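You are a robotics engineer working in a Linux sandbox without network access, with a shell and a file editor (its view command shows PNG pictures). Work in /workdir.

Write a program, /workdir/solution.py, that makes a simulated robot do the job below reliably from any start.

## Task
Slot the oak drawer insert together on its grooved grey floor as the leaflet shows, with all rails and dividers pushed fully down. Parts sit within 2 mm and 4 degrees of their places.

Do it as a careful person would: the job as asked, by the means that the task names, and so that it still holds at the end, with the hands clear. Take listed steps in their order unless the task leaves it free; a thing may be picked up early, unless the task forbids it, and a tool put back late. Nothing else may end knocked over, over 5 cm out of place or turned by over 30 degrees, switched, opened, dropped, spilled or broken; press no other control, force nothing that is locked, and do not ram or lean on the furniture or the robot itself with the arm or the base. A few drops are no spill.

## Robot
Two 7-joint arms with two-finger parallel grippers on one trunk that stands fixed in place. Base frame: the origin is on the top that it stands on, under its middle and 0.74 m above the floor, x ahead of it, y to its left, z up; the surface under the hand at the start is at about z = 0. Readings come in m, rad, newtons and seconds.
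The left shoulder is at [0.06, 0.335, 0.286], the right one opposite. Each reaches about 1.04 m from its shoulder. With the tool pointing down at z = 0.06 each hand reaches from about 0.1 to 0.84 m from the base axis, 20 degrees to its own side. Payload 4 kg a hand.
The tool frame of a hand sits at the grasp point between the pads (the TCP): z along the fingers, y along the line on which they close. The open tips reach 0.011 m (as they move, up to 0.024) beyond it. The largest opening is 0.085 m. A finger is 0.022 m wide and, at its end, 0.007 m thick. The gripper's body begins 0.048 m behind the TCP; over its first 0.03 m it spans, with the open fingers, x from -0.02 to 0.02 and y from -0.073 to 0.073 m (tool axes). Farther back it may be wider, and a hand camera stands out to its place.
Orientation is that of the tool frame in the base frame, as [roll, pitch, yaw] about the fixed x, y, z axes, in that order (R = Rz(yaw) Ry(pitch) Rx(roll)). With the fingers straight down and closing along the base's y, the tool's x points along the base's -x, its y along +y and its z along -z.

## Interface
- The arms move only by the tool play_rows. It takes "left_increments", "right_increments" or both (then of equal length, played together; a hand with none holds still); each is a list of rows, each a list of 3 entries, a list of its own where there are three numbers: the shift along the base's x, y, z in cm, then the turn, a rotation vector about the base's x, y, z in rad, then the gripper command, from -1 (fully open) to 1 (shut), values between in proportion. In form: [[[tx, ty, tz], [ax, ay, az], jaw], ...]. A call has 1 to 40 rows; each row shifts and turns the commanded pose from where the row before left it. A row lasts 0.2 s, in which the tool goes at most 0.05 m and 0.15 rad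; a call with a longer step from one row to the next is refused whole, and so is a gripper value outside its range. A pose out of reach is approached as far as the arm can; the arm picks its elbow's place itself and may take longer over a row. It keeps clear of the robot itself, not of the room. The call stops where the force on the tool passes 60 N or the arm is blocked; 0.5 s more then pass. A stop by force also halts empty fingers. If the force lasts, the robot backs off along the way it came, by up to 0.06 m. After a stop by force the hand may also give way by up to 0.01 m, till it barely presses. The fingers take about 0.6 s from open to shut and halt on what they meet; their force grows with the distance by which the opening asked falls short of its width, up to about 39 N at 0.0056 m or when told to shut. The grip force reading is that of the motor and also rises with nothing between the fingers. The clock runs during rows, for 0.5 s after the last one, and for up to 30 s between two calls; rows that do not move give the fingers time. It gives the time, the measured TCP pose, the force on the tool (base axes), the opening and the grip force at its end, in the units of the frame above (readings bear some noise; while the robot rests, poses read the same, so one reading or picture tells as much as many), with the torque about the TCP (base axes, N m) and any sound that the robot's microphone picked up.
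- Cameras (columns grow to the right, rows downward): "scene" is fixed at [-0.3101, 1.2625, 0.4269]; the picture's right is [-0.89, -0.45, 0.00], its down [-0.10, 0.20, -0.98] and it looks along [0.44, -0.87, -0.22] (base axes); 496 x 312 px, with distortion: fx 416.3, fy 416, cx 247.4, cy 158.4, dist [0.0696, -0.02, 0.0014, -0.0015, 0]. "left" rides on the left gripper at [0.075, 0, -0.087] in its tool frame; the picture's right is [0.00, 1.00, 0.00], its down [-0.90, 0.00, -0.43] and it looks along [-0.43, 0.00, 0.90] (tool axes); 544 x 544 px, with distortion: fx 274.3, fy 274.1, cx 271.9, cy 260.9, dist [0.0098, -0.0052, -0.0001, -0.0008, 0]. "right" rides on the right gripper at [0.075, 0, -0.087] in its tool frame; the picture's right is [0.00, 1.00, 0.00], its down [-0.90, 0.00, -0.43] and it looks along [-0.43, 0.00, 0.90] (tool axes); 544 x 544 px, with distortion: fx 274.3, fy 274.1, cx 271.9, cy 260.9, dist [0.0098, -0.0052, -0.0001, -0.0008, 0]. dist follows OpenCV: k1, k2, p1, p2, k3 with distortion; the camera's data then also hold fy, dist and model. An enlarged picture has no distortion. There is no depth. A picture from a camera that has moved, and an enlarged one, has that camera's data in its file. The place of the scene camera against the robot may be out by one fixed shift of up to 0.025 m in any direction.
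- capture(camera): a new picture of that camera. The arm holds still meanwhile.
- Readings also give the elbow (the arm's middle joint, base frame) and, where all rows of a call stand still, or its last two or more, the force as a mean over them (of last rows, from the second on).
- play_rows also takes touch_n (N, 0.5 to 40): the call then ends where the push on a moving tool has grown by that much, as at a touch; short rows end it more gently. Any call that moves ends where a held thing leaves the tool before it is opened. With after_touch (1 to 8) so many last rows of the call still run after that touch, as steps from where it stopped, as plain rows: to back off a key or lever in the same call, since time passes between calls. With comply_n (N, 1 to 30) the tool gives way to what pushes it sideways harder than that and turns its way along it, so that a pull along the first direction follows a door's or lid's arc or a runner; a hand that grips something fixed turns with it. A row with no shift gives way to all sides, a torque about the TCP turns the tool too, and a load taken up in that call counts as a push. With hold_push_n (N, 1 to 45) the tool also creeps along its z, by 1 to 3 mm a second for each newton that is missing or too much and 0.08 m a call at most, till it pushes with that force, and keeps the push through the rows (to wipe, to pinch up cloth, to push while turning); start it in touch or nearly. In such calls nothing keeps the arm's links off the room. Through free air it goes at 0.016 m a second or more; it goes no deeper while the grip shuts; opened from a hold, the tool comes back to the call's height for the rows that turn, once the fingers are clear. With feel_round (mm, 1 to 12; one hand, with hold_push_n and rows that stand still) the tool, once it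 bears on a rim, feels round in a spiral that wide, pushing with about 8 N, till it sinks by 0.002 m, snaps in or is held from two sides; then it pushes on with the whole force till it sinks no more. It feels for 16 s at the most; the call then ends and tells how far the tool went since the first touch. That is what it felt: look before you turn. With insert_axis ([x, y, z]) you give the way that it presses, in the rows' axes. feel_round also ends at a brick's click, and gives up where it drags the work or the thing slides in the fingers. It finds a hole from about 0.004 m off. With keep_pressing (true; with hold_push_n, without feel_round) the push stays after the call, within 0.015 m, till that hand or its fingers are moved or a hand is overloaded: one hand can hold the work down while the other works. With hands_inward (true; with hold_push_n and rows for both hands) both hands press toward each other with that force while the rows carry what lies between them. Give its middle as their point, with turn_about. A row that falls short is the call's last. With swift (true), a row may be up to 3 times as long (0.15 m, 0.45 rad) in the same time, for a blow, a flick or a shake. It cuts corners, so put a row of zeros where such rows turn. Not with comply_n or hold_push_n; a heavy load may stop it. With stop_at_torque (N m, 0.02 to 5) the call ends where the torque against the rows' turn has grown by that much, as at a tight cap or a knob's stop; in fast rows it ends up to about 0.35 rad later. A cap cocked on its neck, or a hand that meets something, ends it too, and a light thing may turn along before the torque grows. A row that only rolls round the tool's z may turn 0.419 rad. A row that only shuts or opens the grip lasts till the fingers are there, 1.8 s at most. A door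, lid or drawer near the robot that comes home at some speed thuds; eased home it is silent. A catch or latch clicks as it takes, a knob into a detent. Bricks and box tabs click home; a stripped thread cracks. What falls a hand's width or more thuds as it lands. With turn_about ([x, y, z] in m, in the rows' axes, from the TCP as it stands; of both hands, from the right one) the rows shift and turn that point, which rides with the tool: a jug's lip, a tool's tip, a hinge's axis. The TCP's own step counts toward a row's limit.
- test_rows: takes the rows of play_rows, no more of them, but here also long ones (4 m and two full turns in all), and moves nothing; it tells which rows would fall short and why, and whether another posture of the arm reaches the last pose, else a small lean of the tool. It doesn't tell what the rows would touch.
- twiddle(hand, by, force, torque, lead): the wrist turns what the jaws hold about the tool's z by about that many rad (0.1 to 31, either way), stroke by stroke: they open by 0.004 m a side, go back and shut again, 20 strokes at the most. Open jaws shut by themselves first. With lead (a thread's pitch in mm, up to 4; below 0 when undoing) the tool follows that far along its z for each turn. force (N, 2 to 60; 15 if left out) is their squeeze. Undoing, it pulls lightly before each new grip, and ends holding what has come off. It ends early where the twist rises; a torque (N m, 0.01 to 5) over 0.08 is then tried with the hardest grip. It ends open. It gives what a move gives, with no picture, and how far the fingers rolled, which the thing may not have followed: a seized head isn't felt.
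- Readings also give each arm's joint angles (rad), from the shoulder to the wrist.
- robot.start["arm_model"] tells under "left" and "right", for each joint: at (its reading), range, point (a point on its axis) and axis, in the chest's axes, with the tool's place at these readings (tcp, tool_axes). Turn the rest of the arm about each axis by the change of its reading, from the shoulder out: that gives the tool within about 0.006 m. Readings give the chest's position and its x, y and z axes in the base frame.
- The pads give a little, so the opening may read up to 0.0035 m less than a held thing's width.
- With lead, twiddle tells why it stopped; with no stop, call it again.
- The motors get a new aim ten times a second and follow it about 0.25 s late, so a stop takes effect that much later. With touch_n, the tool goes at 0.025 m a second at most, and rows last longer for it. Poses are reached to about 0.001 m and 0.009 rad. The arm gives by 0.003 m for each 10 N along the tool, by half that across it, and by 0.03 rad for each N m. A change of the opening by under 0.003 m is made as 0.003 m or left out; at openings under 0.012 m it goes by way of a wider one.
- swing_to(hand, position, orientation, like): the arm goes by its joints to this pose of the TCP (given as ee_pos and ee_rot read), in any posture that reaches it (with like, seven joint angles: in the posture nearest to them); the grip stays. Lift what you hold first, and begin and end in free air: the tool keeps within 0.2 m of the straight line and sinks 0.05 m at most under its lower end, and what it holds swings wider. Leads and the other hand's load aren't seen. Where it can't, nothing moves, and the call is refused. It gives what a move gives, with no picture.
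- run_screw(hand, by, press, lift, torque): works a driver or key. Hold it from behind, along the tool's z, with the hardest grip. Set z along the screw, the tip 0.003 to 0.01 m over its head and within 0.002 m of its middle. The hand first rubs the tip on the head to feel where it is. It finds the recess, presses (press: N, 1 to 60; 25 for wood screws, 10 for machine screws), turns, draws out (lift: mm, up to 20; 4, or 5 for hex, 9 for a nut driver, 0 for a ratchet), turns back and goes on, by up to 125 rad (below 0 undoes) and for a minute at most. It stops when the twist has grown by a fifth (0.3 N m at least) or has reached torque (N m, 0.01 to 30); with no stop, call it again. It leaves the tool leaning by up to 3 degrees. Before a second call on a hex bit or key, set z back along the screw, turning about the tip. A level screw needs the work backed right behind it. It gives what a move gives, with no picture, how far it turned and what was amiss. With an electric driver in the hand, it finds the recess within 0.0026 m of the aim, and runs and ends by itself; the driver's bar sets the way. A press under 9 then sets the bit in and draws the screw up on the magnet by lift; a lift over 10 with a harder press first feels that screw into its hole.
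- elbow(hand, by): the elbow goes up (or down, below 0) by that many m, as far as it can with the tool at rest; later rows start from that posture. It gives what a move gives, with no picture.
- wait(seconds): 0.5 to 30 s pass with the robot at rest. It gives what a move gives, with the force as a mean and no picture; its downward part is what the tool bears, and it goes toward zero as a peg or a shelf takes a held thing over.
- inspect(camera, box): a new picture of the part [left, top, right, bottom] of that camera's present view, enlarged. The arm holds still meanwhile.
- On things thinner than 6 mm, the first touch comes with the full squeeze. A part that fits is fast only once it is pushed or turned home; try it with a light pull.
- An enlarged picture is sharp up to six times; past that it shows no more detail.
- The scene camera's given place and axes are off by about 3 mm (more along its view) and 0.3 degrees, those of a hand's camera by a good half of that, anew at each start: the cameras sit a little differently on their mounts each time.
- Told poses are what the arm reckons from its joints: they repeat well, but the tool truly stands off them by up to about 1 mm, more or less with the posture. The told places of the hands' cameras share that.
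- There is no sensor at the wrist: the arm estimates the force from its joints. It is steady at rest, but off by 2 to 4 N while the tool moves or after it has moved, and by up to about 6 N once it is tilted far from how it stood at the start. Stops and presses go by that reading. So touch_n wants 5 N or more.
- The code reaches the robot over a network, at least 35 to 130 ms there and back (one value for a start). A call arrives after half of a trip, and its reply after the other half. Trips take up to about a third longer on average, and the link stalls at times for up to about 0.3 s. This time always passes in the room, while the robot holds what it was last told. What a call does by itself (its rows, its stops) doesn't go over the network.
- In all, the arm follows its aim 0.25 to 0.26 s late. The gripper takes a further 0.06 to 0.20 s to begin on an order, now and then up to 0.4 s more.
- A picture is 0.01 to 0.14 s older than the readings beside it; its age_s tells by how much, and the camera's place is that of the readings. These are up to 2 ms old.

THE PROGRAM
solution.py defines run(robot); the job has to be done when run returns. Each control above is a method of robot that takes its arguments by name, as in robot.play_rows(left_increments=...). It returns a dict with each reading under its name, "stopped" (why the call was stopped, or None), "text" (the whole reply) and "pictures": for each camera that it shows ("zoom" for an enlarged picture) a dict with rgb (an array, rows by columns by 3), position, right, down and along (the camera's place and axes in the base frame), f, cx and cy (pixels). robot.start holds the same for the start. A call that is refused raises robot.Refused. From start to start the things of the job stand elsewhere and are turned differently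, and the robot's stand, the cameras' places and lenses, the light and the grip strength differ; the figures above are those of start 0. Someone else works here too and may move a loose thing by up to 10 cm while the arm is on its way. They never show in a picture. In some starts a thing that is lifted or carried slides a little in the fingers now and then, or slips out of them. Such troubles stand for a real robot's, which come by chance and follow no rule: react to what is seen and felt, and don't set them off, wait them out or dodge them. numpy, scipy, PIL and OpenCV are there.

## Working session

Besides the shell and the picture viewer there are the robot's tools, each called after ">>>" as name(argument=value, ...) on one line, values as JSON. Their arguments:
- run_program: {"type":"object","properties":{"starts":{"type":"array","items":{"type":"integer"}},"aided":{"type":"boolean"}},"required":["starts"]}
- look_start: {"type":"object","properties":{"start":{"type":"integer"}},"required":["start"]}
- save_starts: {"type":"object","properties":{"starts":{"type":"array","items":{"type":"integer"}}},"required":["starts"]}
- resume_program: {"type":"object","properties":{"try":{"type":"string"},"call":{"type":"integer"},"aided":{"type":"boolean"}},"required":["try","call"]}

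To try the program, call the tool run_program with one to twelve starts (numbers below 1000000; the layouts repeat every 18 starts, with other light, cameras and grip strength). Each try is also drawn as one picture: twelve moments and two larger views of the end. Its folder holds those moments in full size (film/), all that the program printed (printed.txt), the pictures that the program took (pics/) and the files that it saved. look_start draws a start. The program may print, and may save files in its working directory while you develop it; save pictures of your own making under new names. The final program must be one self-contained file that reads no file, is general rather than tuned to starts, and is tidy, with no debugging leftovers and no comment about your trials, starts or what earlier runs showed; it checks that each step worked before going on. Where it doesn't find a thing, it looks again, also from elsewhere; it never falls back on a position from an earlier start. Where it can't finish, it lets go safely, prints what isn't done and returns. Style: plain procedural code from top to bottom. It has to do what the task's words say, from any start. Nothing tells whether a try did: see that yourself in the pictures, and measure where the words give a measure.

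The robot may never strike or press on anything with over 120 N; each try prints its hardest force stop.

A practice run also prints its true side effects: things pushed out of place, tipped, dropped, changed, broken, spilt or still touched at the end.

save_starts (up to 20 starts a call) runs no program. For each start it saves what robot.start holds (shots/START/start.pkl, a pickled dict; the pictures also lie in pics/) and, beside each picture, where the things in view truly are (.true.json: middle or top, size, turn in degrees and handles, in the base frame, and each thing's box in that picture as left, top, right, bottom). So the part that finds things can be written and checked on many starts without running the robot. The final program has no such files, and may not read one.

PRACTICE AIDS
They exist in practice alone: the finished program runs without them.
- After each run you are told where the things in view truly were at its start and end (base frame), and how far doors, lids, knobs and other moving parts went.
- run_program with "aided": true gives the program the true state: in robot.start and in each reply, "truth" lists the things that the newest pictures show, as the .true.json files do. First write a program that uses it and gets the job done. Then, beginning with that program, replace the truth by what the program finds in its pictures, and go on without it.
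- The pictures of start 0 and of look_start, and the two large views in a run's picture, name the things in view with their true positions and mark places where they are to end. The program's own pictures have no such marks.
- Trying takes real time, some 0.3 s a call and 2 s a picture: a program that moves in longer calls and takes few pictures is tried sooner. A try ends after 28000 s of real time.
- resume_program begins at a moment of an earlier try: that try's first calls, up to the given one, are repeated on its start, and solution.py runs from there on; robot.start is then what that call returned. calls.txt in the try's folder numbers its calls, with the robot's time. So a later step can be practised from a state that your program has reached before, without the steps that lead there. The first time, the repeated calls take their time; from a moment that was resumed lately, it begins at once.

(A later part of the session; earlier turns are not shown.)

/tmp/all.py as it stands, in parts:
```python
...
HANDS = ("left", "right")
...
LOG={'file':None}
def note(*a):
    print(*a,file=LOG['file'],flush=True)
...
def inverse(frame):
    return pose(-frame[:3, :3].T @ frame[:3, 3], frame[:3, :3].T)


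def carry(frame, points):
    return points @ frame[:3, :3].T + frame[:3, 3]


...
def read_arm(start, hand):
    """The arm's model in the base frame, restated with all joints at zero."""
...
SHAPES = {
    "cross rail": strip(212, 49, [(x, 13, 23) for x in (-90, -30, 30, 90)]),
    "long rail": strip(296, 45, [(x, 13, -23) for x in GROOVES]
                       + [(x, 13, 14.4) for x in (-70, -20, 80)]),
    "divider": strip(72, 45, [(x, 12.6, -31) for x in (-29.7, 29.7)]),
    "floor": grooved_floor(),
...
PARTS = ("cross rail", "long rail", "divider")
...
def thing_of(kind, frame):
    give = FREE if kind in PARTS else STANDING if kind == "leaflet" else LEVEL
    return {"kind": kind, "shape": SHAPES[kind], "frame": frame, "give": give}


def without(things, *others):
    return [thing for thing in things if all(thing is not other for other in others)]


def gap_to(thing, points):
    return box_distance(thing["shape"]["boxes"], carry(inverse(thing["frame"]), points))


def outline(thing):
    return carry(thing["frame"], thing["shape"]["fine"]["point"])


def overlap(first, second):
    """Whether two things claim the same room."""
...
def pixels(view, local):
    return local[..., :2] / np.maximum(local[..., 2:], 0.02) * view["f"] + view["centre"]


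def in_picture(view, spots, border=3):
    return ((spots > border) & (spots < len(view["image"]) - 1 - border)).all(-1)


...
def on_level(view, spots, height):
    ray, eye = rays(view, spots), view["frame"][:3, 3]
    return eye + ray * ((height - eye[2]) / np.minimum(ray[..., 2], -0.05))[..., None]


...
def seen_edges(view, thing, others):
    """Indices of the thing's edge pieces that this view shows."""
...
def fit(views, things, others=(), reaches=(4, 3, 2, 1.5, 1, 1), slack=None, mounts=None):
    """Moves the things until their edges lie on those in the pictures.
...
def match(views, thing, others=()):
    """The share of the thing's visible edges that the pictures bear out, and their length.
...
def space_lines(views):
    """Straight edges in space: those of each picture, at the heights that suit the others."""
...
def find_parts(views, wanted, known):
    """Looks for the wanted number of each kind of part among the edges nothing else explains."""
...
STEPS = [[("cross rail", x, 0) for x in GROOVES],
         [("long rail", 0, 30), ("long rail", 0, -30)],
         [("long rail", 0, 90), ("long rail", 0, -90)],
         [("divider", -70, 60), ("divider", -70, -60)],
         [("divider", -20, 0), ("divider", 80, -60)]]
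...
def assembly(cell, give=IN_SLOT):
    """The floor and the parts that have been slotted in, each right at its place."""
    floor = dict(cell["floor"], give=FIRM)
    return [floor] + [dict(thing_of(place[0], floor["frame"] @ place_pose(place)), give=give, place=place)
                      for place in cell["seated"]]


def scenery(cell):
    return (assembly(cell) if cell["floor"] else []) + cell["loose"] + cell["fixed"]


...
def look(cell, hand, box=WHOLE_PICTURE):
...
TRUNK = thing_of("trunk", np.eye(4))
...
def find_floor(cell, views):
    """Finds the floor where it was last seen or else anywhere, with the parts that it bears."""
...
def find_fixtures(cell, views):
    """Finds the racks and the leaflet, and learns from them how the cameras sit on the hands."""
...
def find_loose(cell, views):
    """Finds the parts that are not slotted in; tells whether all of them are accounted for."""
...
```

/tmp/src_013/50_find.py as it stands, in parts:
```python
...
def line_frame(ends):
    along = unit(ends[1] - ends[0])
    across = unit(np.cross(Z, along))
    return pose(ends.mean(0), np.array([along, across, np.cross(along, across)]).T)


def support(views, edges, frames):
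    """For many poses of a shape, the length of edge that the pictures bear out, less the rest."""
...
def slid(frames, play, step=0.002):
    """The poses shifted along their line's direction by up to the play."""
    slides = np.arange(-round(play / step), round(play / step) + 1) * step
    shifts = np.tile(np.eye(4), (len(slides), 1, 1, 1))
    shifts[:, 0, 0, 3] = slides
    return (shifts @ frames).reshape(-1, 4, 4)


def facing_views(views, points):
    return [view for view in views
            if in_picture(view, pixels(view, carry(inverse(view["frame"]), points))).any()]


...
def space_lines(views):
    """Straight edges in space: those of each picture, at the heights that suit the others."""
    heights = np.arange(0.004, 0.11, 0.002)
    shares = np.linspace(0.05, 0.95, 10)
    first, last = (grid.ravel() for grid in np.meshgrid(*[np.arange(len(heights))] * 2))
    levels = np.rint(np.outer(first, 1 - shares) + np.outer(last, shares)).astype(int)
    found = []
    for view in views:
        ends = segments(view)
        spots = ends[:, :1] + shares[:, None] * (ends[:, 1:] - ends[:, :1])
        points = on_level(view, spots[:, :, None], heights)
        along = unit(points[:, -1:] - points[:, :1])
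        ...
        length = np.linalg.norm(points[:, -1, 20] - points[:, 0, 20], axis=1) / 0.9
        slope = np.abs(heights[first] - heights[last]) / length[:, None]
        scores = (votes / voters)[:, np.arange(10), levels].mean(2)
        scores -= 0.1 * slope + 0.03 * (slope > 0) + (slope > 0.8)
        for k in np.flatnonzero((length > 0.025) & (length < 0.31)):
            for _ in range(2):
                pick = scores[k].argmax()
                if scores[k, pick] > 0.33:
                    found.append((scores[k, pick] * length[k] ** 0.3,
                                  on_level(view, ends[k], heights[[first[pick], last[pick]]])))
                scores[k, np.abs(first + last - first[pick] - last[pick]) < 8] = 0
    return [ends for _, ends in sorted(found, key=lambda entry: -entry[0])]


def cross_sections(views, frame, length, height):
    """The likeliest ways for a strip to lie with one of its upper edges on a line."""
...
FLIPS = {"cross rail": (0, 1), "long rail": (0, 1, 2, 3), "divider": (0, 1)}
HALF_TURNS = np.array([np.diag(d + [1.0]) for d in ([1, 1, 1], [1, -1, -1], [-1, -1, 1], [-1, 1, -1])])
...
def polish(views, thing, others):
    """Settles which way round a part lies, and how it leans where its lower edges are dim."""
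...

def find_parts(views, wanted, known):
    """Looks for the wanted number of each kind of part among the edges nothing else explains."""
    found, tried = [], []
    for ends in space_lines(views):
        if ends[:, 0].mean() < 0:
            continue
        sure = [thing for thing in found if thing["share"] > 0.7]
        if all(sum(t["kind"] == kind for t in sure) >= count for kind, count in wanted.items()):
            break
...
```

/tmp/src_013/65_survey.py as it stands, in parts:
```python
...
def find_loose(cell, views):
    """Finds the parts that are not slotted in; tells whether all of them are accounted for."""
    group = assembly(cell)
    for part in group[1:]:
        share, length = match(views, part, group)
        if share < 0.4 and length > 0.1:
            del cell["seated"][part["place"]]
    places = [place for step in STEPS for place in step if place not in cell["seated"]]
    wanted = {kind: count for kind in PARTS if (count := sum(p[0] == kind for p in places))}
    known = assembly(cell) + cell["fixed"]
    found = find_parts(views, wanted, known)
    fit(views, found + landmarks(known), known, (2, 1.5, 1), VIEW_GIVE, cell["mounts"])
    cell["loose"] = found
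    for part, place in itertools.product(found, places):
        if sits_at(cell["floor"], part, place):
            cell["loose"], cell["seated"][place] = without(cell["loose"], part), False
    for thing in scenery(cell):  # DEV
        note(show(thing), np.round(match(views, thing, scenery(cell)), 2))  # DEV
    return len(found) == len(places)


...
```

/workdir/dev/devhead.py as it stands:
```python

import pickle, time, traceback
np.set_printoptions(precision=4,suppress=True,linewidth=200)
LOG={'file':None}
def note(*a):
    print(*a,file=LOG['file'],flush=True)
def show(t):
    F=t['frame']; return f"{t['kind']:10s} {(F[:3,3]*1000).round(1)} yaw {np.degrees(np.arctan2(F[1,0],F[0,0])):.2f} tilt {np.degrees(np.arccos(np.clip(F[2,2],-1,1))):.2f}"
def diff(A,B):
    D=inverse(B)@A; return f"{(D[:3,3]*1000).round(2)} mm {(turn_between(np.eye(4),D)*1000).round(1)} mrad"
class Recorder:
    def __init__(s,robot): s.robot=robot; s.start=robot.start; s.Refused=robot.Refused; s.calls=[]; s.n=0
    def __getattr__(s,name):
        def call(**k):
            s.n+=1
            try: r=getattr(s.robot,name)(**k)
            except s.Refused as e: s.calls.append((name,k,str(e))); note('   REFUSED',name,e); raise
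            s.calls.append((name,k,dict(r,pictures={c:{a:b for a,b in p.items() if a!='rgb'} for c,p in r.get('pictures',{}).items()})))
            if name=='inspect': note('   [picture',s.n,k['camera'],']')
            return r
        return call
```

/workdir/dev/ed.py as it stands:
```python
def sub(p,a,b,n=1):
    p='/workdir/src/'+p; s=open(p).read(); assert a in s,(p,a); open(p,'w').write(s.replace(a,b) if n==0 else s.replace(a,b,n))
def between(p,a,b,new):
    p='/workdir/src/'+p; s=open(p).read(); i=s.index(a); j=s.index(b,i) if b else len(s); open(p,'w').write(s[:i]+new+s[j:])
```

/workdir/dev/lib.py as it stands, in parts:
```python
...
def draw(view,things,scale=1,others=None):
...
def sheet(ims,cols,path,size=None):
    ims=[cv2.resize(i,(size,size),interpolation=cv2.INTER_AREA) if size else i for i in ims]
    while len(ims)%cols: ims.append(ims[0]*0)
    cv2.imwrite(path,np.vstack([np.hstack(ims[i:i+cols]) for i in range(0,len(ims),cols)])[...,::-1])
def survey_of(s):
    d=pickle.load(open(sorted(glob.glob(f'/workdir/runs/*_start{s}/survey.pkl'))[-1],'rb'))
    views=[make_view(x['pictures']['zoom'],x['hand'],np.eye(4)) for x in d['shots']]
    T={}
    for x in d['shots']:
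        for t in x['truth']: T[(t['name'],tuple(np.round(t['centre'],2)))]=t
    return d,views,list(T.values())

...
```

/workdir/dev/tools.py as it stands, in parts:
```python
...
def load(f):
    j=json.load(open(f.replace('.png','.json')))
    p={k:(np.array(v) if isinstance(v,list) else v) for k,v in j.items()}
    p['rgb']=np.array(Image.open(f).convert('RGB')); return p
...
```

View /tmp/p.png

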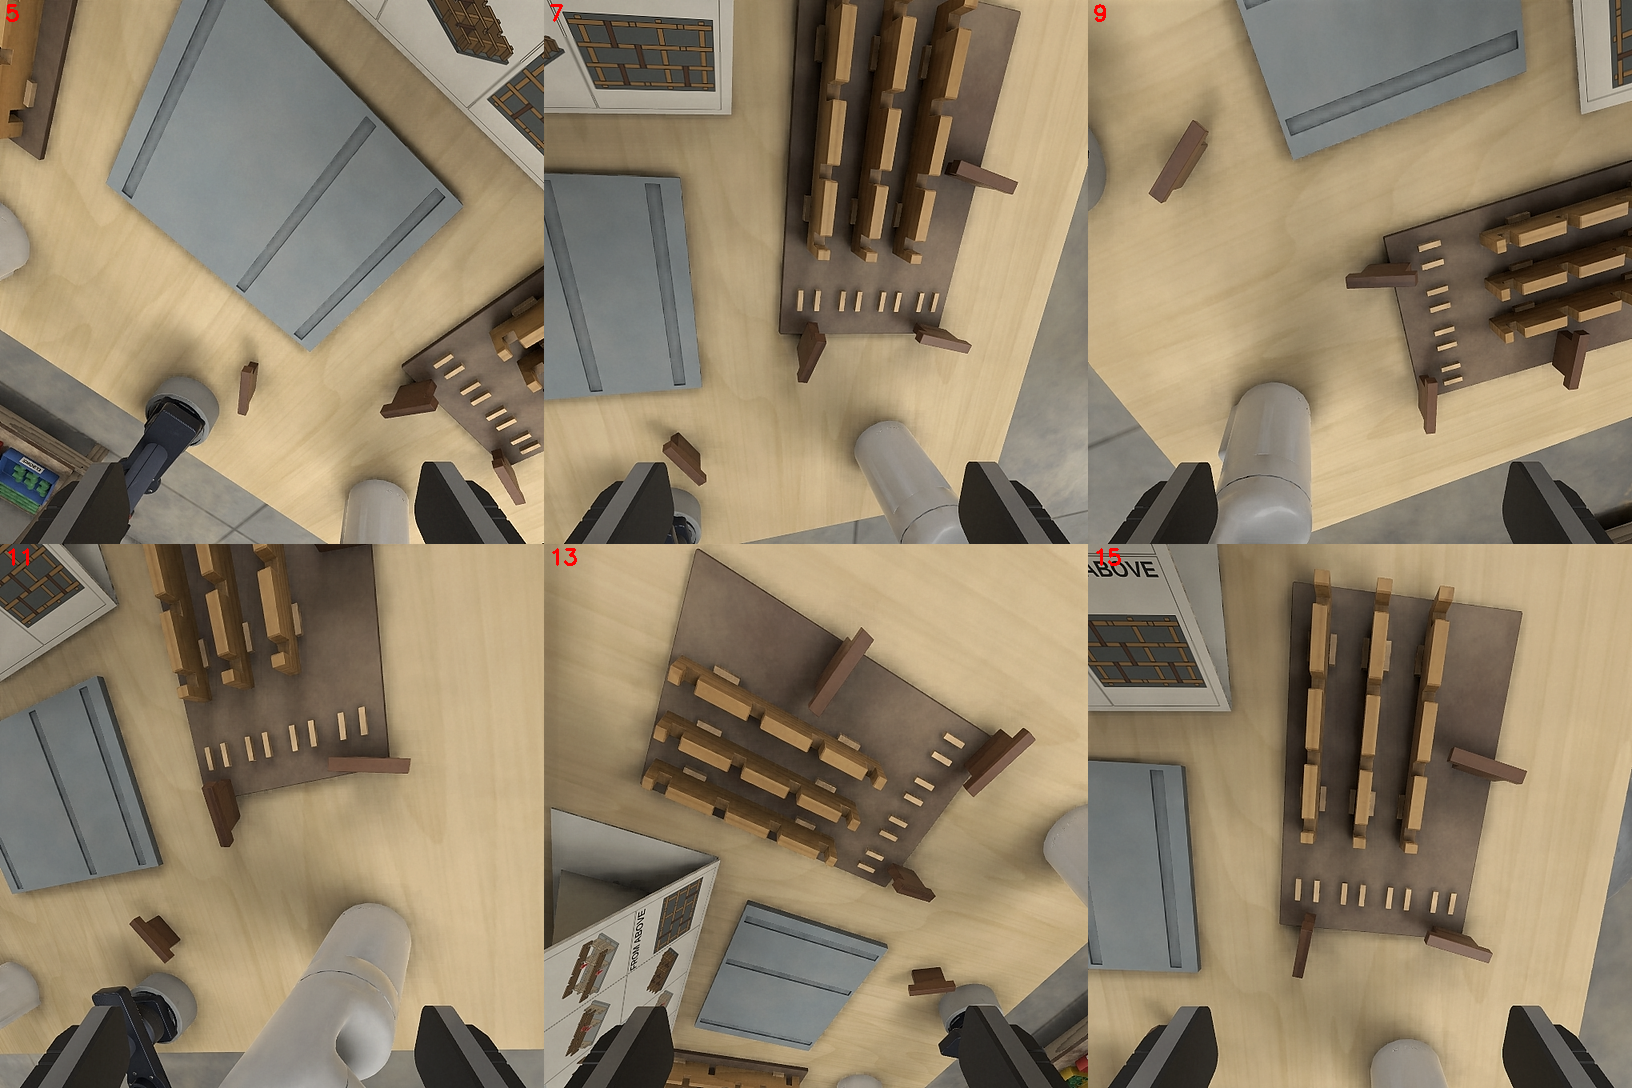

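```bash
cd /workdir && cat > dev/sv.py <<'E'
"""surveys(folder): list of survey view lists from a recorded run"""
exec(open('/workdir/dev/lib.py').read())
import sys,json
LOG['file']=sys.stdout
def new_cell(start):
    return {"robot": None, "now": dict(start), "floor": None, "fixed": [TRUNK], "loose": [],
            "seated": {}, "held": {}, "surveys": 0, "jaw": dict.fromkeys(HANDS, -1.0),
            "arms": {hand: read_arm(start, hand) for hand in HANDS},
            "mounts": {hand: np.eye(4) for hand in HANDS}, "tried": {hand: [] for hand in HANDS}}
class One:
    def __init__(s,r): s.r=r
    def inspect(s,**k): return s.r
def view_at(folder,numbers,mounts=None):
    f='/workdir/runs/'+folder; d=pickle.load(open(f+'/calls.pkl','rb')); P=sorted(glob.glob(f+'/pics/*_zoom.png'))
    cell=new_cell(d['start']); out=[]; p=0
    if mounts: cell['mounts']=mounts
    for i,(name,k,r) in enumerate(d['calls']):
        if isinstance(r,str): continue
        if name=='inspect':
            if i+1 in numbers:
                r['pictures']['zoom']['rgb']=cv2.imread(P[p])[...,::-1]; cell['robot']=One(r); out.append(look(cell,k['camera'],k['box']))
            p+=1
        else: cell['now'].update(r)
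        if i+1>=max(numbers): break
    return cell,out
def survey_numbers(folder):
    d=pickle.load(open('/workdir/runs/'+folder+'/calls.pkl','rb'))
    groups=[];last=-99;hands=''
    for i,c in enumerate(d['calls']):
        if c[0]=='inspect' and c[1]['box']==[92,0,452,360]:
            h=c[1]['camera'][0]
            if i-last>9 or (h=='r' and groups[-1][-1][1]=='l'): groups.append([])
            groups[-1].append((i+1,h)); last=i
    return [[n for n,h in g] for g in groups if len(g)>=9]
def truth_of(s):
    T={}
    d=survey_of(s%18)
    return d[2]
E
cat > /tmp/a.py <<'E'
exec(open('/workdir/dev/sv.py').read())
for f in sorted(os.listdir('/workdir/runs')):
    if f>='010': print(f,[(g[0],len(g)) for g in survey_numbers(f)])
cell,views=view_at('013_start25',survey_numbers('013_start25')[0])
t=time.time(); find_floor(cell,views); print(time.time()-t); find_fixtures(cell,views); print(time.time()-t)
L=space_lines(views); print(len(L),time.time()-t)
known=assembly(cell)+cell['fixed']
T=[x for x in truth_of(25) if 'divider' in x['name']]
for x in T: print(x)
for k,e in enumerate(L):
    if np.linalg.norm(e.mean(0)[:2]-[0.25,-0.209])<0.03: print(k,(e*1000).round().tolist(),round(np.linalg.norm(e[1]-e[0])*1000), any(gap_to(th,e).max()<0.004 for th in known))
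for v in views: v.pop('maps',None)
cell['robot']=None
pickle.dump((cell,views),open('/tmp/s25.pkl','wb'))
E
python3 /tmp/a.py
```

```text
010_start10 [(5, 12), (206, 12), (244, 12)]
010_start14 [(5, 12), (31, 12), (65, 12), (92, 12), (118, 12)]
010_start2 [(5, 12), (160, 12), (280, 12)]
010_start3 [(5, 12)]
011_start3 []
012_start11 [(5, 12), (71, 12)]
012_start16 [(5, 12)]
012_start3 [(6, 12)]
012_start6 [(5, 12)]
013_start18 [(5, 12), (438, 12)]
013_start20 [(5, 12), (46, 12), (465, 12), (509, 12)]
013_start22 [(5, 12)]
013_start25 [(5, 12), (31, 12), (69, 12), (96, 12), (132, 12), (158, 12), (195, 12), (221, 12), (278, 12), (305, 12), (365, 12), (391, 12), (472, 12), (583, 12), (609, 12)]
013_start28 [(5, 12)]
013_start30 [(5, 12)]
013_start33 [(5, 12), (260, 12)]
013_start35 [(5, 12)]
7.10765528678894
11.593860149383545
2614 13.0754976272583
{'name': 'short dark divider', 'centre': [0.25, -0.209, 0.029], 'size': [0.072, 0.012, 0.045], 'yaw': 166.0, 'tilt': 23, 'foot_top_z': [-0.005, 0.064]}
{'name': 'short dark divider', 'centre': [0.115, -0.048, 0.023], 'size': [0.072, 0.012, 0.045], 'yaw': -153.0, 'tilt': 0, 'foot_top_z': [0.0, 0.045]}
{'name': 'short dark divider', 'centre': [0.248, -0.374, 0.032], 'size': [0.072, 0.012, 0.045], 'yaw': -108.0, 'tilt': 0, 'foot_top_z': [0.009, 0.054]}
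{'name': 'short dark divider', 'centre': [0.427, -0.387, 0.032], 'size': [0.072, 0.012, 0.045], 'yaw': -106.0, 'tilt': 0, 'foot_top_z': [0.009, 0.054]}
1393 [[275.0, -209.0, 66.0], [215.0, -195.0, 38.0]] 68 False
1406 [[219.0, -195.0, 44.0], [275.0, -212.0, 62.0]] 61 False
1426 [[209.0, -205.0, 36.0], [267.0, -220.0, 62.0]] 65 False
1561 [[208.0, -206.0, 34.0], [273.0, -221.0, 64.0]] 74 False
1596 [[277.0, -211.0, 66.0], [220.0, -196.0, 42.0]] 64 False
1626 [[295.0, -215.0, 74.0], [211.0, -194.0, 38.0]] 94 False
1679 [[210.0, -195.0, 40.0], [265.0, -206.0, 58.0]] 59 False
1707 [[279.0, -222.0, 68.0], [207.0, -206.0, 34.0]] 82 False
1725 [[252.0, -216.0, 54.0], [209.0, -206.0, 36.0]] 48 False
1793 [[258.0, -194.0, 36.0], [211.0, -194.0, 36.0]] 47 False
1798 [[211.0, -206.0, 38.0], [288.0, -234.0, 38.0]] 81 False
1832 [[268.0, -216.0, 46.0], [223.0, -195.0, 46.0]] 50 False
1851 [[209.0, -207.0, 32.0], [271.0, -231.0, 32.0]] 66 False
1880 [[205.0, -201.0, 28.0], [283.0, -229.0, 28.0]] 83 False
1983 [[218.0, -202.0, 52.0], [272.0, -222.0, 62.0]] 58 False
2070 [[241.0, -209.0, 66.0], [273.0, -216.0, 66.0]] 33 False
2094 [[223.0, -210.0, 28.0], [255.0, -226.0, 28.0]] 35 False
2117 [[278.0, -208.0, 18.0], [211.0, -192.0, 34.0]] 70 False
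2127 [[277.0, -192.0, 34.0], [211.0, -193.0, 34.0]] 66 False
2136 [[274.0, -198.0, 14.0], [231.0, -198.0, 14.0]] 42 False
2150 [[264.0, -232.0, 36.0], [208.0, -205.0, 36.0]] 62 False
2152 [[212.0, -206.0, 40.0], [291.0, -226.0, 70.0]] 87 False
2162 [[219.0, -195.0, 44.0], [278.0, -218.0, 44.0]] 63 False
2165 [[254.0, -224.0, 32.0], [209.0, -207.0, 32.0]] 48 False
2173 [[278.0, -209.0, 20.0], [240.0, -196.0, 20.0]] 40 False
2198 [[291.0, -226.0, 70.0], [211.0, -206.0, 40.0]] 88 False
2222 [[270.0, -208.0, 16.0], [243.0, -197.0, 16.0]] 29 False
2229 [[278.0, -222.0, 22.0], [203.0, -203.0, 22.0]] 77 False
2230 [[271.0, -221.0, 64.0], [208.0, -207.0, 34.0]] 72 False
2248 [[203.0, -203.0, 20.0], [277.0, -222.0, 20.0]] 76 False
2285 [[279.0, -212.0, 12.0], [240.0, -198.0, 12.0]] 41 False
2294 [[285.0, -203.0, 36.0], [212.0, -192.0, 36.0]] 74 False
2311 [[278.0, -217.0, 44.0], [215.0, -193.0, 44.0]] 68 False
2315 [[208.0, -206.0, 32.0], [272.0, -222.0, 60.0]] 71 False
2323 [[285.0, -222.0, 12.0], [244.0, -217.0, 12.0]] 41 False
2334 [[223.0, -201.0, 20.0], [252.0, -195.0, 6.0]] 33 False
2375 [[291.0, -213.0, 58.0], [227.0, -199.0, 72.0]] 67 False
2377 [[238.0, -208.0, 58.0], [271.0, -215.0, 58.0]] 34 False
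2391 [[235.0, -205.0, 4.0], [274.0, -208.0, 4.0]] 40 False
2420 [[210.0, -205.0, 30.0], [259.0, -230.0, 38.0]] 55 False
2430 [[243.0, -202.0, 64.0], [272.0, -216.0, 64.0]] 32 False
2432 [[286.0, -222.0, 12.0], [235.0, -216.0, 12.0]] 51 False
2439 [[210.0, -195.0, 40.0], [259.0, -204.0, 40.0]] 50 False
2450 [[238.0, -213.0, 8.0], [280.0, -224.0, 22.0]] 45 False
2456 [[260.0, -230.0, 30.0], [212.0, -199.0, 30.0]] 57 False
2467 [[238.0, -221.0, 24.0], [278.0, -232.0, 38.0]] 44 False
2472 [[235.0, -208.0, 42.0], [263.0, -218.0, 42.0]] 30 False
2490 [[274.0, -215.0, 8.0], [242.0, -197.0, 8.0]] 36 False
2497 [[282.0, -218.0, 4.0], [240.0, -213.0, 4.0]] 42 False
2510 [[235.0, -210.0, 14.0], [272.0, -220.0, 28.0]] 41 False
2527 [[235.0, -204.0, 56.0], [262.0, -214.0, 56.0]] 29 False
2528 [[233.0, -197.0, 20.0], [274.0, -197.0, 20.0]] 41 False
2536 [[266.0, -235.0, 28.0], [228.0, -211.0, 28.0]] 46 False
2544 [[258.0, -229.0, 14.0], [219.0, -203.0, 14.0]] 47 False
2579 [[224.0, -200.0, 22.0], [260.0, -192.0, 22.0]] 37 False
2611 [[260.0, -176.0, 4.0], [253.0, -203.0, 4.0]] 28 False
```

```bash
cd /workdir && cat > /tmp/a.py <<'E'
exec(open('/workdir/dev/sv.py').read())
cell,views=pickle.load(open('/tmp/s25.pkl','rb'))
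known=assembly(cell)+cell['fixed']
t=time.time();found=find_parts(views,{'cross rail':3,'long rail':4,'divider':4},known); print(time.time()-t)
L=space_lines(views)
L=[(k,e) for k,e in enumerate(L) if e[:,0].mean()>0 and not any(gap_to(th,e).max()<0.004 for th in known+found)]
print(len(L))
im=np.full((1400,900,3),255,np.uint8)
def P(p): return (int(100+p[0]*1000),int(700-p[1]*1000))
for th in known+found:
    for p in outline(th): cv2.circle(im,P(p),1,(200,200,200),-1)
for k,e in L[:500]:
    z=e[:,2].mean(); cv2.line(im,P(e[0]),P(e[1]),(int(255-z*2300),0,int(z*2300)),1)
cv2.imwrite('/tmp/m.png',np.rot90(im))
# colours
for s in (0,9,4,13,16):
    d,vs,truth=survey_of(s); out={}
    for tt in truth:
        k=NAMES.get(tt['name'])
        if k is None: continue
        for v in vs[:12]:
            c=np.array(tt['centre']); 
            if 'rack' in k: c=c*[1,1,0]+[0,0,0.009]
            px=pixels(v,carry(inverse(v['frame']),c))
            if in_picture(v,px,10):
                I=np.log(v['image']+25); col=I[int(px[1]),int(px[0])]; 
                out.setdefault(k,[]).append([col[0]-col[1],col[1]-col[2],col.mean()])
    I=np.log(np.array([v['image'][::8,::8] for v in vs[:12]])+25).reshape(-1,3); med=np.median(np.c_[I[:,0]-I[:,1],I[:,1]-I[:,2],I.mean(1)],0)
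    print(s,med,{k:np.round(np.median(v,0)-med,2).tolist() for k,v in out.items()})
E
python3 /tmp/a.py
```

```text
tried 301 [('l', 0.83, 2.15), ('l', 0.85, 1.94), ('l', 0.87, 1.91), ('l', 0.9, 1.87), ('c', 0.85, 1.27), ('c', 0.9, 1.19), ('c', 0.88, 1.15), ('d', 0.9, 0.72), ('d', 0.91, 0.69), ('d', 0.86, 0.42)]
49.00324010848999
1218
0 [0.104 0.207 4.954] {'floor': [-0.12999999523162842, -0.1899999976158142, 0.019999999552965164], 'cross rail': [0.10999999940395355, 0.14000000059604645, -0.699999988079071], 'long rail': [0.11999999731779099, 0.11999999731779099, -0.49000000953674316], 'divider': [0.11999999731779099, 0.019999999552965164, -0.6299999952316284], 'cross rack': [0.10000000149011612, 0.10999999940395355, -0.44999998807907104], 'long rack': [0.019999999552965164, -0.09000000357627869, -0.6899999976158142]}
9 [0.188 0.28  4.85 ] {'floor': [-0.10999999940395355, -0.18000000715255737, -0.009999999776482582], 'cross rail': [0.2199999988079071, 0.18000000715255737, -0.47999998927116394], 'long rail': [0.05999999865889549, 0.11999999731779099, -0.49000000953674316], 'divider': [0.2199999988079071, 0.05999999865889549, -0.5400000214576721], 'long rack': [0.029999999329447746, -0.05000000074505806, -1.1699999570846558], 'cross rack': [0.20000000298023224, 0.10999999940395355, -0.550000011920929]}
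4 [0.082 0.207 4.91 ] {'floor': [-0.15000000596046448, -0.20999999344348907, -0.009999999776482582], 'cross rail': [0.11999999731779099, 0.15000000596046448, -0.5199999809265137], 'long rail': [0.10999999940395355, 0.12999999523162842, -0.1599999964237213], 'divider': [0.11999999731779099, -0.019999999552965164, -0.5600000023841858], 'long rack': [0.029999999329447746, -0.09000000357627869, -0.8100000023841858], 'cross rack': [0.07000000029802322, 0.029999999329447746, -0.6399999856948853]}
13 [0.072 0.194 5.026] {'floor': [-0.12999999523162842, -0.20000000298023224, 0.0], 'cross rail': [0.10999999940395355, 0.11999999731779099, -0.7099999785423279], 'long rail': [0.1599999964237213, 0.15000000596046448, -0.5600000023841858], 'divider': [0.10999999940395355, -0.0, -0.5], 'long rack': [0.07000000029802322, -0.05000000074505806, -0.8199999928474426], 'cross rack': [0.07000000029802322, 0.05000000074505806, -0.3199999928474426]}
16 [0.068 0.197 4.823] {'floor': [-0.12999999523162842, -0.20999999344348907, 0.009999999776482582], 'cross rail': [0.12999999523162842, 0.1599999964237213, -0.6100000143051147], 'long rail': [0.10000000149011612, 0.12999999523162842, -0.3799999952316284], 'divider': [0.11999999731779099, -0.009999999776482582, -0.44999998807907104], 'cross rack': [0.019999999552965164, -0.05999999865889549, -0.47999998927116394], 'long rack': [0.029999999329447746, -0.09000000357627869, -0.8399999737739563]}
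```

View /tmp/m.png

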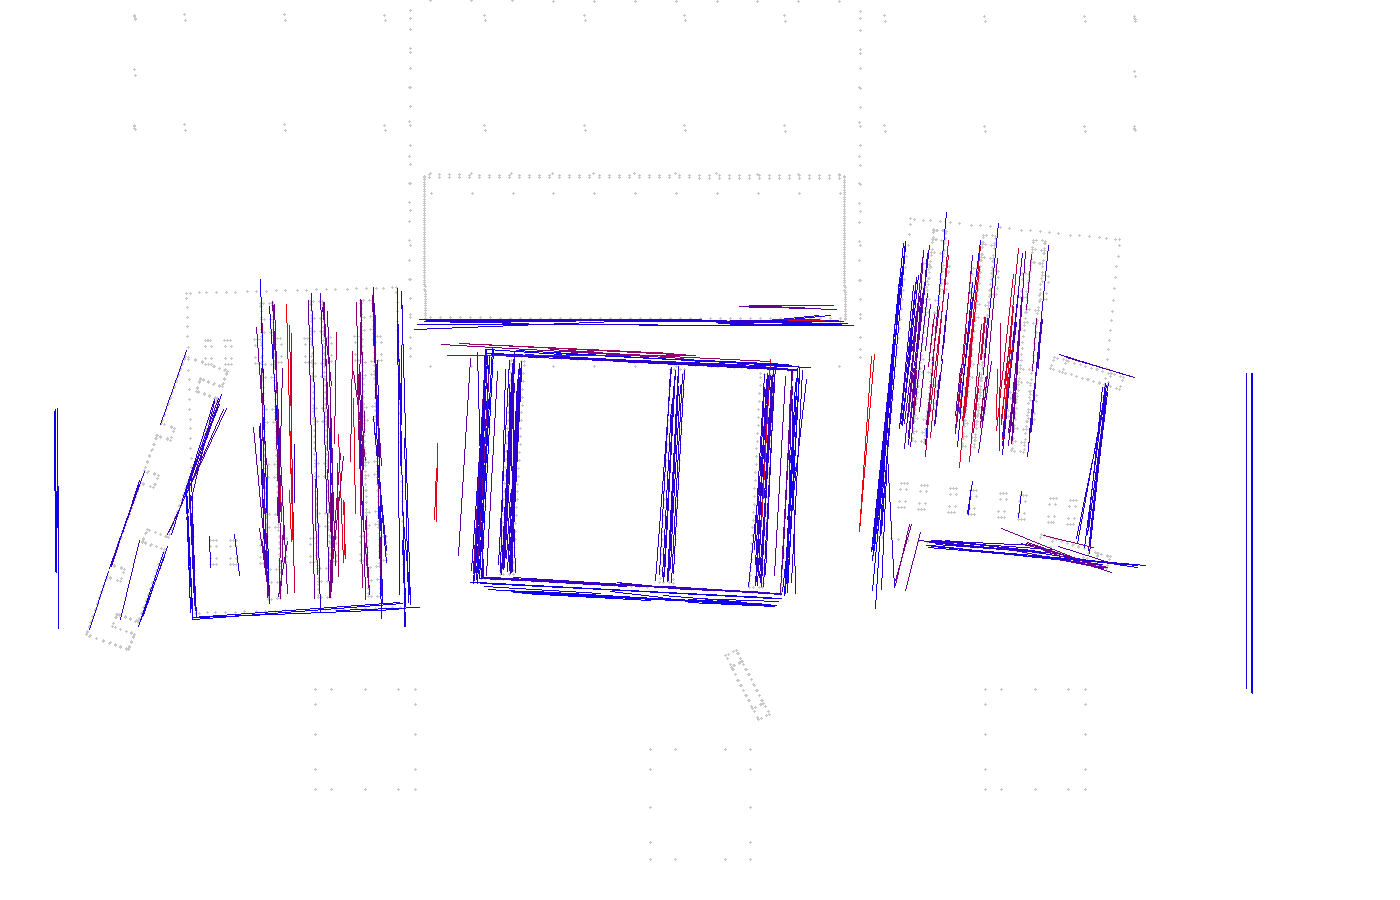

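```bash
cd /workdir && cat > /tmp/e.py <<'E'
exec(open('/workdir/dev/ed.py').read())
sub('50_find.py','''    """Straight edges in space: those of each picture, at the heights that suit the others."""''','''    """Straight edges in space: those of each picture, at the heights that suit the others.

    Each comes with the view that it stems from and with some of its pixels there."""''')
sub('50_find.py','''                    found.append((scores[k, pick] * length[k] ** 0.3,
                                  on_level(view, ends[k], heights[[first[pick], last[pick]]])))
''','''                    line = on_level(view, ends[k], heights[[first[pick], last[pick]]])
                    found.append((scores[k, pick] * length[k] ** 0.3, line, view, np.int32(spots[k])))
''')
sub('50_find.py','''    return [ends for _, ends in sorted(found, key=lambda entry: -entry[0])]''','''    return [entry[1:] for entry in sorted(found, key=lambda entry: -entry[0])]''')
between('50_find.py','def find_parts(',None,'''def guesses_on(views, ends, kinds):
    """For each kind of part, the likeliest pose with one of its upper edges on a line."""
    frame, length, guesses = line_frame(ends), np.linalg.norm(ends[1] - ends[0]), []
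    for kind in kinds:
        half = SHAPES[kind]["half"]
        sections = cross_sections(views, frame, length, 2 * half[2])
        if length < 2 * half[0] + 0.012 and sections:
            frames = np.array([s @ HALF_TURNS[k] for s in sections for k in FLIPS[kind]])
            frames = frame @ slid(frames, max(half[0] - length / 2, 0) + 0.004, 0.003)
            scores = support(views, SHAPES[kind]["coarse"], frames)
            if scores.max() > 0.012 * len(views):
                guesses.append(thing_of(kind, frames[scores.argmax()]))
    return guesses


def claim_edges(views, thing, others):
    """Marks the pixels that the thing's edges account for."""
    edges = thing["shape"]["fine"]
    half = edges["along"] * edges["length"][:, None] / 2
    ends = carry(thing["frame"], np.stack([edges["point"] - half, edges["point"] + half], 1))
    for view in views:
        spots = pixels(view, carry(inverse(view["frame"]), ends[seen_edges(view, thing, others)]))
        cv2.polylines(view["claimed"], np.int32(spots), False, 1, 5)


def sure_of(found):
    return [thing for thing in found if thing["share"] > 0.7]


def weigh_guess(views, thing, known, found):
    """Fits a guess; gives the list of finds, with it if it is borne out and the best at its spot."""
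    others = known + sure_of(found)
    fit(views, [thing], others, (3, 2, 1.5, 1))
    thing["share"], shown = match(views, thing, others)
    thing["worth"] = (thing["share"] - 0.5) * shown
    if (thing["share"] < 0.6 or shown < 0.3 * thing["shape"]["fine"]["length"].sum()
            or outline(thing)[:, 2].min() < -0.004):
        return found
    found = sorted(found + [thing], key=lambda t: -t["worth"])
    found = [t for k, t in enumerate(found) if not any(overlap(t, other) for other in known + found[:k])]
    if any(t is thing for t in sure_of(found)):
        claim_edges(views, thing, others)
    return found


def find_parts(views, kinds, known, former):
    """Looks for a part of each of the listed kinds: where parts lay before, and then along the
    edges that nothing else explains."""
    found, tried = [], []
    for view in views:
        view["claimed"] = np.zeros(view["image"].shape[:2], np.uint8)
    for thing in known:
        claim_edges(views, thing, known)
    for part in former:
        found = weigh_guess(views, thing_of(part["kind"], part["frame"]), known, found)
    for ends, view, spots in space_lines(views):
        sure = sure_of(found)
        missing = [kind for kind in PARTS if sum(t["kind"] == kind for t in sure) < kinds.count(kind)]
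        if not missing or len(tried) > 300:
            break
        if (ends[:, 0].mean() < 0 or view["claimed"][spots[:, 1], spots[:, 0]].mean() > 0.75
                or any(gap_to(thing, ends).max() < 0.004 for thing in known + sure)
                or any(np.linalg.norm(t - e, axis=1).max() < 0.004 for t in tried for e in (ends, ends[::-1]))):
            continue
        tried.append(ends)
        for thing in guesses_on(facing_views(views, ends), ends, set(kinds)):
            found = weigh_guess(views, thing, known, found)
    chosen = [thing for kind in PARTS for thing in [t for t in found if t["kind"] == kind][:kinds.count(kind)]]
    for thing in chosen:
        polish(views, thing, known + without(chosen, thing))
    note('tried',len(tried),[(t['kind'][0],round(float(t['share']),2),round(float(t['worth']),2)) for t in found])  # DEV
    return chosen
''')
sub('50_find.py','ends, set(kinds))','ends, [kind for kind in PARTS if kind in kinds])')
sub('65_survey.py','''    wanted = {kind: count for kind in PARTS if (count := sum(p[0] == kind for p in places))}
''','')
sub('65_survey.py','find_parts(views, wanted, known)','find_parts(views, [place[0] for place in places], known, cell["loose"])')
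E
python3 /tmp/e.py; cat > dev/mkset.py <<'E'
"""builds /tmp/set/*.pkl : (cell with fixtures, views) for all recorded surveys"""
exec(open('/workdir/dev/sv.py').read())
import re
os.makedirs('/tmp/set',exist_ok=True)
part=int(sys.argv[1]); n=0
for f in sorted(os.listdir('/workdir/runs')):
    if f<'010': continue
    log=open(f'/workdir/runs/{f}/log.txt').read().splitlines(); floor=None; mounts=None
    G=survey_numbers(f); n+=1
    if n%2!=part: continue
    for g in G:
        if os.path.exists(f'/tmp/set/{f}_{g[0]:03d}.pkl'): continue
        seated={}
        for l in log:
            m=re.match(r'\s+\[picture (\d+)',l)
            if m and int(m[1])>=g[0]: break
            m=re.match(r'== slot \w+ (\(.*?\))',l)
            if m: place=eval(m[1])
            m=re.match(r'\s+attempt \d+ height (\S+)',l)
            if m and float(m[1])<2.5: seated[place]=True
        cell,views=view_at(f,g,mounts); cell['floor']=floor; cell['seated']=seated; cell['robot']=None
        try:
            find_floor(cell,views); ok=find_fixtures(cell,views)
        except Exception as e: print(f,g[0],'EXC',e); continue
        floor=cell['floor']; mounts=cell['mounts']
        for v in views: v.pop('maps',None); v['image']=np.float16(v['image'])
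        pickle.dump((cell,views),open(f'/tmp/set/{f}_{g[0]:03d}.pkl','wb')); print(f,g[0],len(seated),ok,flush=True)
for s in range(part,18,2):
    if os.path.exists(f'/tmp/set/old_{s:02d}.pkl'): continue
    d,views,truth=survey_of(s); views=views[:12]; cell=new_cell(d['start']); find_floor(cell,views); ok=find_fixtures(cell,views)
    for v in views: v.pop('maps',None); v['image']=np.float16(v['image'])
    pickle.dump((cell,views),open(f'/tmp/set/old_{s:02d}.pkl','wb')); print('old',s,ok,flush=True)
E
(python3 dev/mkset.py 0 > /tmp/mk0.log 2>&1 &) ; timeout 560 python3 dev/mkset.py 1 > /tmp/mk1.log 2>&1; cat /tmp/mk0.log /tmp/mk1.log | tr '\n' ';'
```

```text
010_start14 5 0 True;010_start14 31 0 True;010_start14 65 0 True;010_start14 92 0 True;010_start14 118 0 True;010_start3 5 0 True;012_start11 5 0 True;012_start11 71 0 True;012_start3 6 0 True;013_start18 5 0 True;013_start18 438 10 True;013_start22 5 0 True;013_start28 5 0 True;013_start33 5 0 True;013_start33 260 6 True;old 0 True;old 2 True;old 4 True;old 6 True;old 8 True;old 10 True;old 12 True;old 14 True;old 16 True;010_start10 5 0 True;010_start10 206 5 True;010_start10 244 5 True;010_start2 5 0 True;010_start2 160 4 True;010_start2 280 6 True;012_start16 5 0 True;012_start6 5 0 True;013_start20 5 0 True;013_start20 46 0 True;013_start20 465 9 True;013_start20 509 9 True;013_start25 5 0 True;013_start25 31 0 True;013_start25 69 0 True;013_start25 96 0 True;013_start25 132 0 True;013_start25 158 0 True;013_start25 195 0 True;013_start25 221 0 True;013_start25 278 0 True;013_start25 305 0 True;013_start25 365 0 True;013_start25 391 0 True;013_start25 472 2 True;013_start25 583 4 True;013_start25 609 4 True;013_start30 5 0 True;013_start35 5 0 True;old 1 True;old 3 True;old 5 True;old 7 True;old 9 True;old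 11 True;old 13 True;old 15 True;old 17 True;
```

```bash
cd /workdir && cat > dev/t6.py <<'E'
"""t6.py PART|names : find_loose on the test set"""
exec(open('/workdir/dev/sv.py').read())
import io
def load(name):
    cell,views=pickle.load(open(f'/tmp/set/{name}.pkl','rb'))
    for v in views: v['image']=np.float32(v['image'])
    return cell,views
if __name__=='__main__':
  names=sorted(os.path.basename(p)[:-4] for p in glob.glob('/tmp/set/*.pkl'))
  names=names[int(sys.argv[1])::2] if sys.argv[1] in '01' else sys.argv[1:]
  for name in names:
    cell,views=load(name); LOG['file']=io.StringIO(); t=time.process_time(); n0=len(cell['seated'])
    ok=find_loose(cell,views); out=LOG['file'].getvalue()
    sh=[round(float(match(views,p,scenery(cell))[0]),2) for p in cell['loose']]
    print(name,'OK ' if ok else 'MISSING',n0,len(cell['seated']),len(cell['loose']),out.split()[1],'%.0fs'%(time.process_time()-t),'min share',min(sh,default=1),flush=True)
    pickle.dump(cell['loose'],open(f'/tmp/set/{name}.found','wb'))
    if len(sys.argv)==2 and sys.argv[1] not in '01':
        print(out); sheet([draw(v,scenery(cell)) for v in views],4,'/tmp/m.png',400)
E
(python3 dev/t6.py 0 > /tmp/mk0.log 2>&1 &) ; timeout 570 python3 dev/t6.py 1 > /tmp/mk1.log 2>&1; sleep 5; sort /tmp/mk0.log /tmp/mk1.log
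```

```text
                                 ~~~~~~~~~~~~~~~^^^^^^^^^^^^^^^^^^^^^^^^^^
    found = find_parts(views, [place[0] for place in places], known, cell["loose"])
    if (ends[:, 0].mean() < 0 or view["claimed"][spots[:, 1], spots[:, 0]].mean() > 0.75
    ok=find_loose(cell,views); out=LOG['file'].getvalue()
  File "/tmp/all.py", line 1112, in find_loose
  File "/tmp/all.py", line 763, in find_parts
  File "/workdir/dev/t6.py", line 13, in <module>
010_start10_005 OK  0 0 11 55 18s min share 0.83
010_start10_206 OK  5 5 6 32 12s min share 0.78
010_start10_244 OK  5 5 6 27 13s min share 0.8
010_start14_005 OK  0 0 11 128 31s min share 0.86
010_start14_031 OK  0 0 11 130 32s min share 0.82
010_start14_065 OK  0 0 11 136 32s min share 0.83
010_start14_092 OK  0 0 11 129 30s min share 0.82
010_start14_118 OK  0 0 11 156 33s min share 0.83
010_start2_005 OK  0 0 11 46 16s min share 0.77
010_start2_160 OK  4 4 7 21 10s min share 0.78
010_start2_280 OK  6 6 5 26 10s min share 0.82
010_start3_005 OK  0 0 11 58 17s min share 0.83
012_start11_005 OK  0 0 11 42 15s min share 0.78
012_start11_071 OK  0 0 11 60 16s min share 0.76
012_start16_005 OK  0 0 11 59 16s min share 0.8
012_start3_006 OK  0 0 11 64 17s min share 0.84
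012_start6_005 OK  0 0 11 42 14s min share 0.79
013_start18_005 OK  0 0 11 73 18s min share 0.84
013_start18_438 OK  10 10 1 7 7s min share 0.93
013_start20_005 OK  0 0 11 34 13s min share 0.78
013_start20_046 OK  0 1 10 28 13s min share 0.78
013_start20_465 OK  9 10 1 16 8s min share 0.87
013_start20_509 OK  9 10 1 10 7s min share 0.85
013_start22_005 OK  0 0 11 32 13s min share 0.82
013_start25_005 OK  0 0 11 178 29s min share 0.84
013_start25_031 OK  0 0 11 127 24s min share 0.83
013_start25_096 OK  0 0 11 198 36s min share 0.84
013_start25_158 OK  0 0 11 201 46s min share 0.81
013_start25_221 OK  0 0 11 164 34s min share 0.83
013_start25_305 OK  0 0 11 170 35s min share 0.84
013_start25_391 OK  0 0 11 131 29s min share 0.82
013_start25_583 OK  4 4 7 140 25s min share 0.82
013_start28_005 OK  0 0 11 75 22s min share 0.85
013_start33_005 OK  0 0 11 29 17s min share 0.79
013_start35_005 OK  0 0 11 39 18s min share 0.83
IndexError: index 544 is out of bounds for axis 1 with size 544
Traceback (most recent call last):
old_01 OK  0 0 11 58 16s min share 0.79
old_03 OK  0 0 11 60 18s min share 0.81
old_05 OK  0 0 11 103 26s min share 0.82
```

```bash
cd /workdir && pkill -f t6.py; cat > /tmp/e.py <<'E'
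exec(open('/workdir/dev/ed.py').read())
sub('50_find.py','''                    found.append((scores[k, pick] * length[k] ** 0.3, line, view, np.int32(spots[k])))
''','''                    found.append((scores[k, pick] * length[k] ** 0.3, line, view, np.float32(spots[k])))
''')
sub('50_find.py','''view["claimed"][spots[:, 1], spots[:, 0]].mean() > 0.75''','''cv2.remap(view["claimed"], spots[None], None, cv2.INTER_NEAREST).mean() > 0.75''')
E
python3 /tmp/e.py; cat > /tmp/a.py <<'E'
exec(open('/workdir/dev/t6.py').read().split("if __name__")[0])
ims=[]
for name in sys.argv[1:]:
    cell,views=load(name); T=[]
    g0=guesses_on
    def guesses_on(v,e,k):
        r=g0(v,e,k); T.append((e,len(r))); return r
    known=assembly(cell)+cell['fixed']
    found=find_parts(views,[p[0] for s in STEPS for p in s if p not in cell['seated']],known,[])
    guesses_on=g0
    im=np.full((1400,700,3),255,np.uint8)
    def P(p): return (int(20+p[0]*1000),int(700-p[1]*1000))
    for th in known+found:
        for p in outline(th): cv2.circle(im,P(p),1,(200,200,200),-1)
    for k,(e,n) in enumerate(T):
        z=e[:,2].mean(); cv2.line(im,P(e[0]),P(e[1]),(int(255-z*2300),0,int(z*2300)),1)
    ims.append(np.rot90(im))
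cv2.imwrite('/tmp/m.png',np.vstack(ims))
E
python3 /tmp/a.py 013_start25_158 010_start14_118
```

```text
tried 198 [('l', 0.89, 2.24), ('l', 0.83, 2.18), ('l', 0.86, 2.04), ('l', 0.88, 1.87), ('c', 0.94, 1.82), ('c', 0.87, 1.12), ('d', 0.9, 0.89), ('c', 0.76, 0.84), ('d', 0.89, 0.69), ('d', 0.81, 0.54), ('d', 0.88, 0.46)]
tried 149 [('l', 0.85, 2.57), ('l', 0.85, 2.29), ('l', 0.84, 2.19), ('l', 0.85, 2.17), ('c', 0.82, 1.53), ('c', 0.85, 1.23), ('c', 0.86, 1.18), ('d', 0.9, 0.78), ('d', 0.9, 0.74), ('d', 0.86, 0.72), ('d', 0.84, 0.48)]
```

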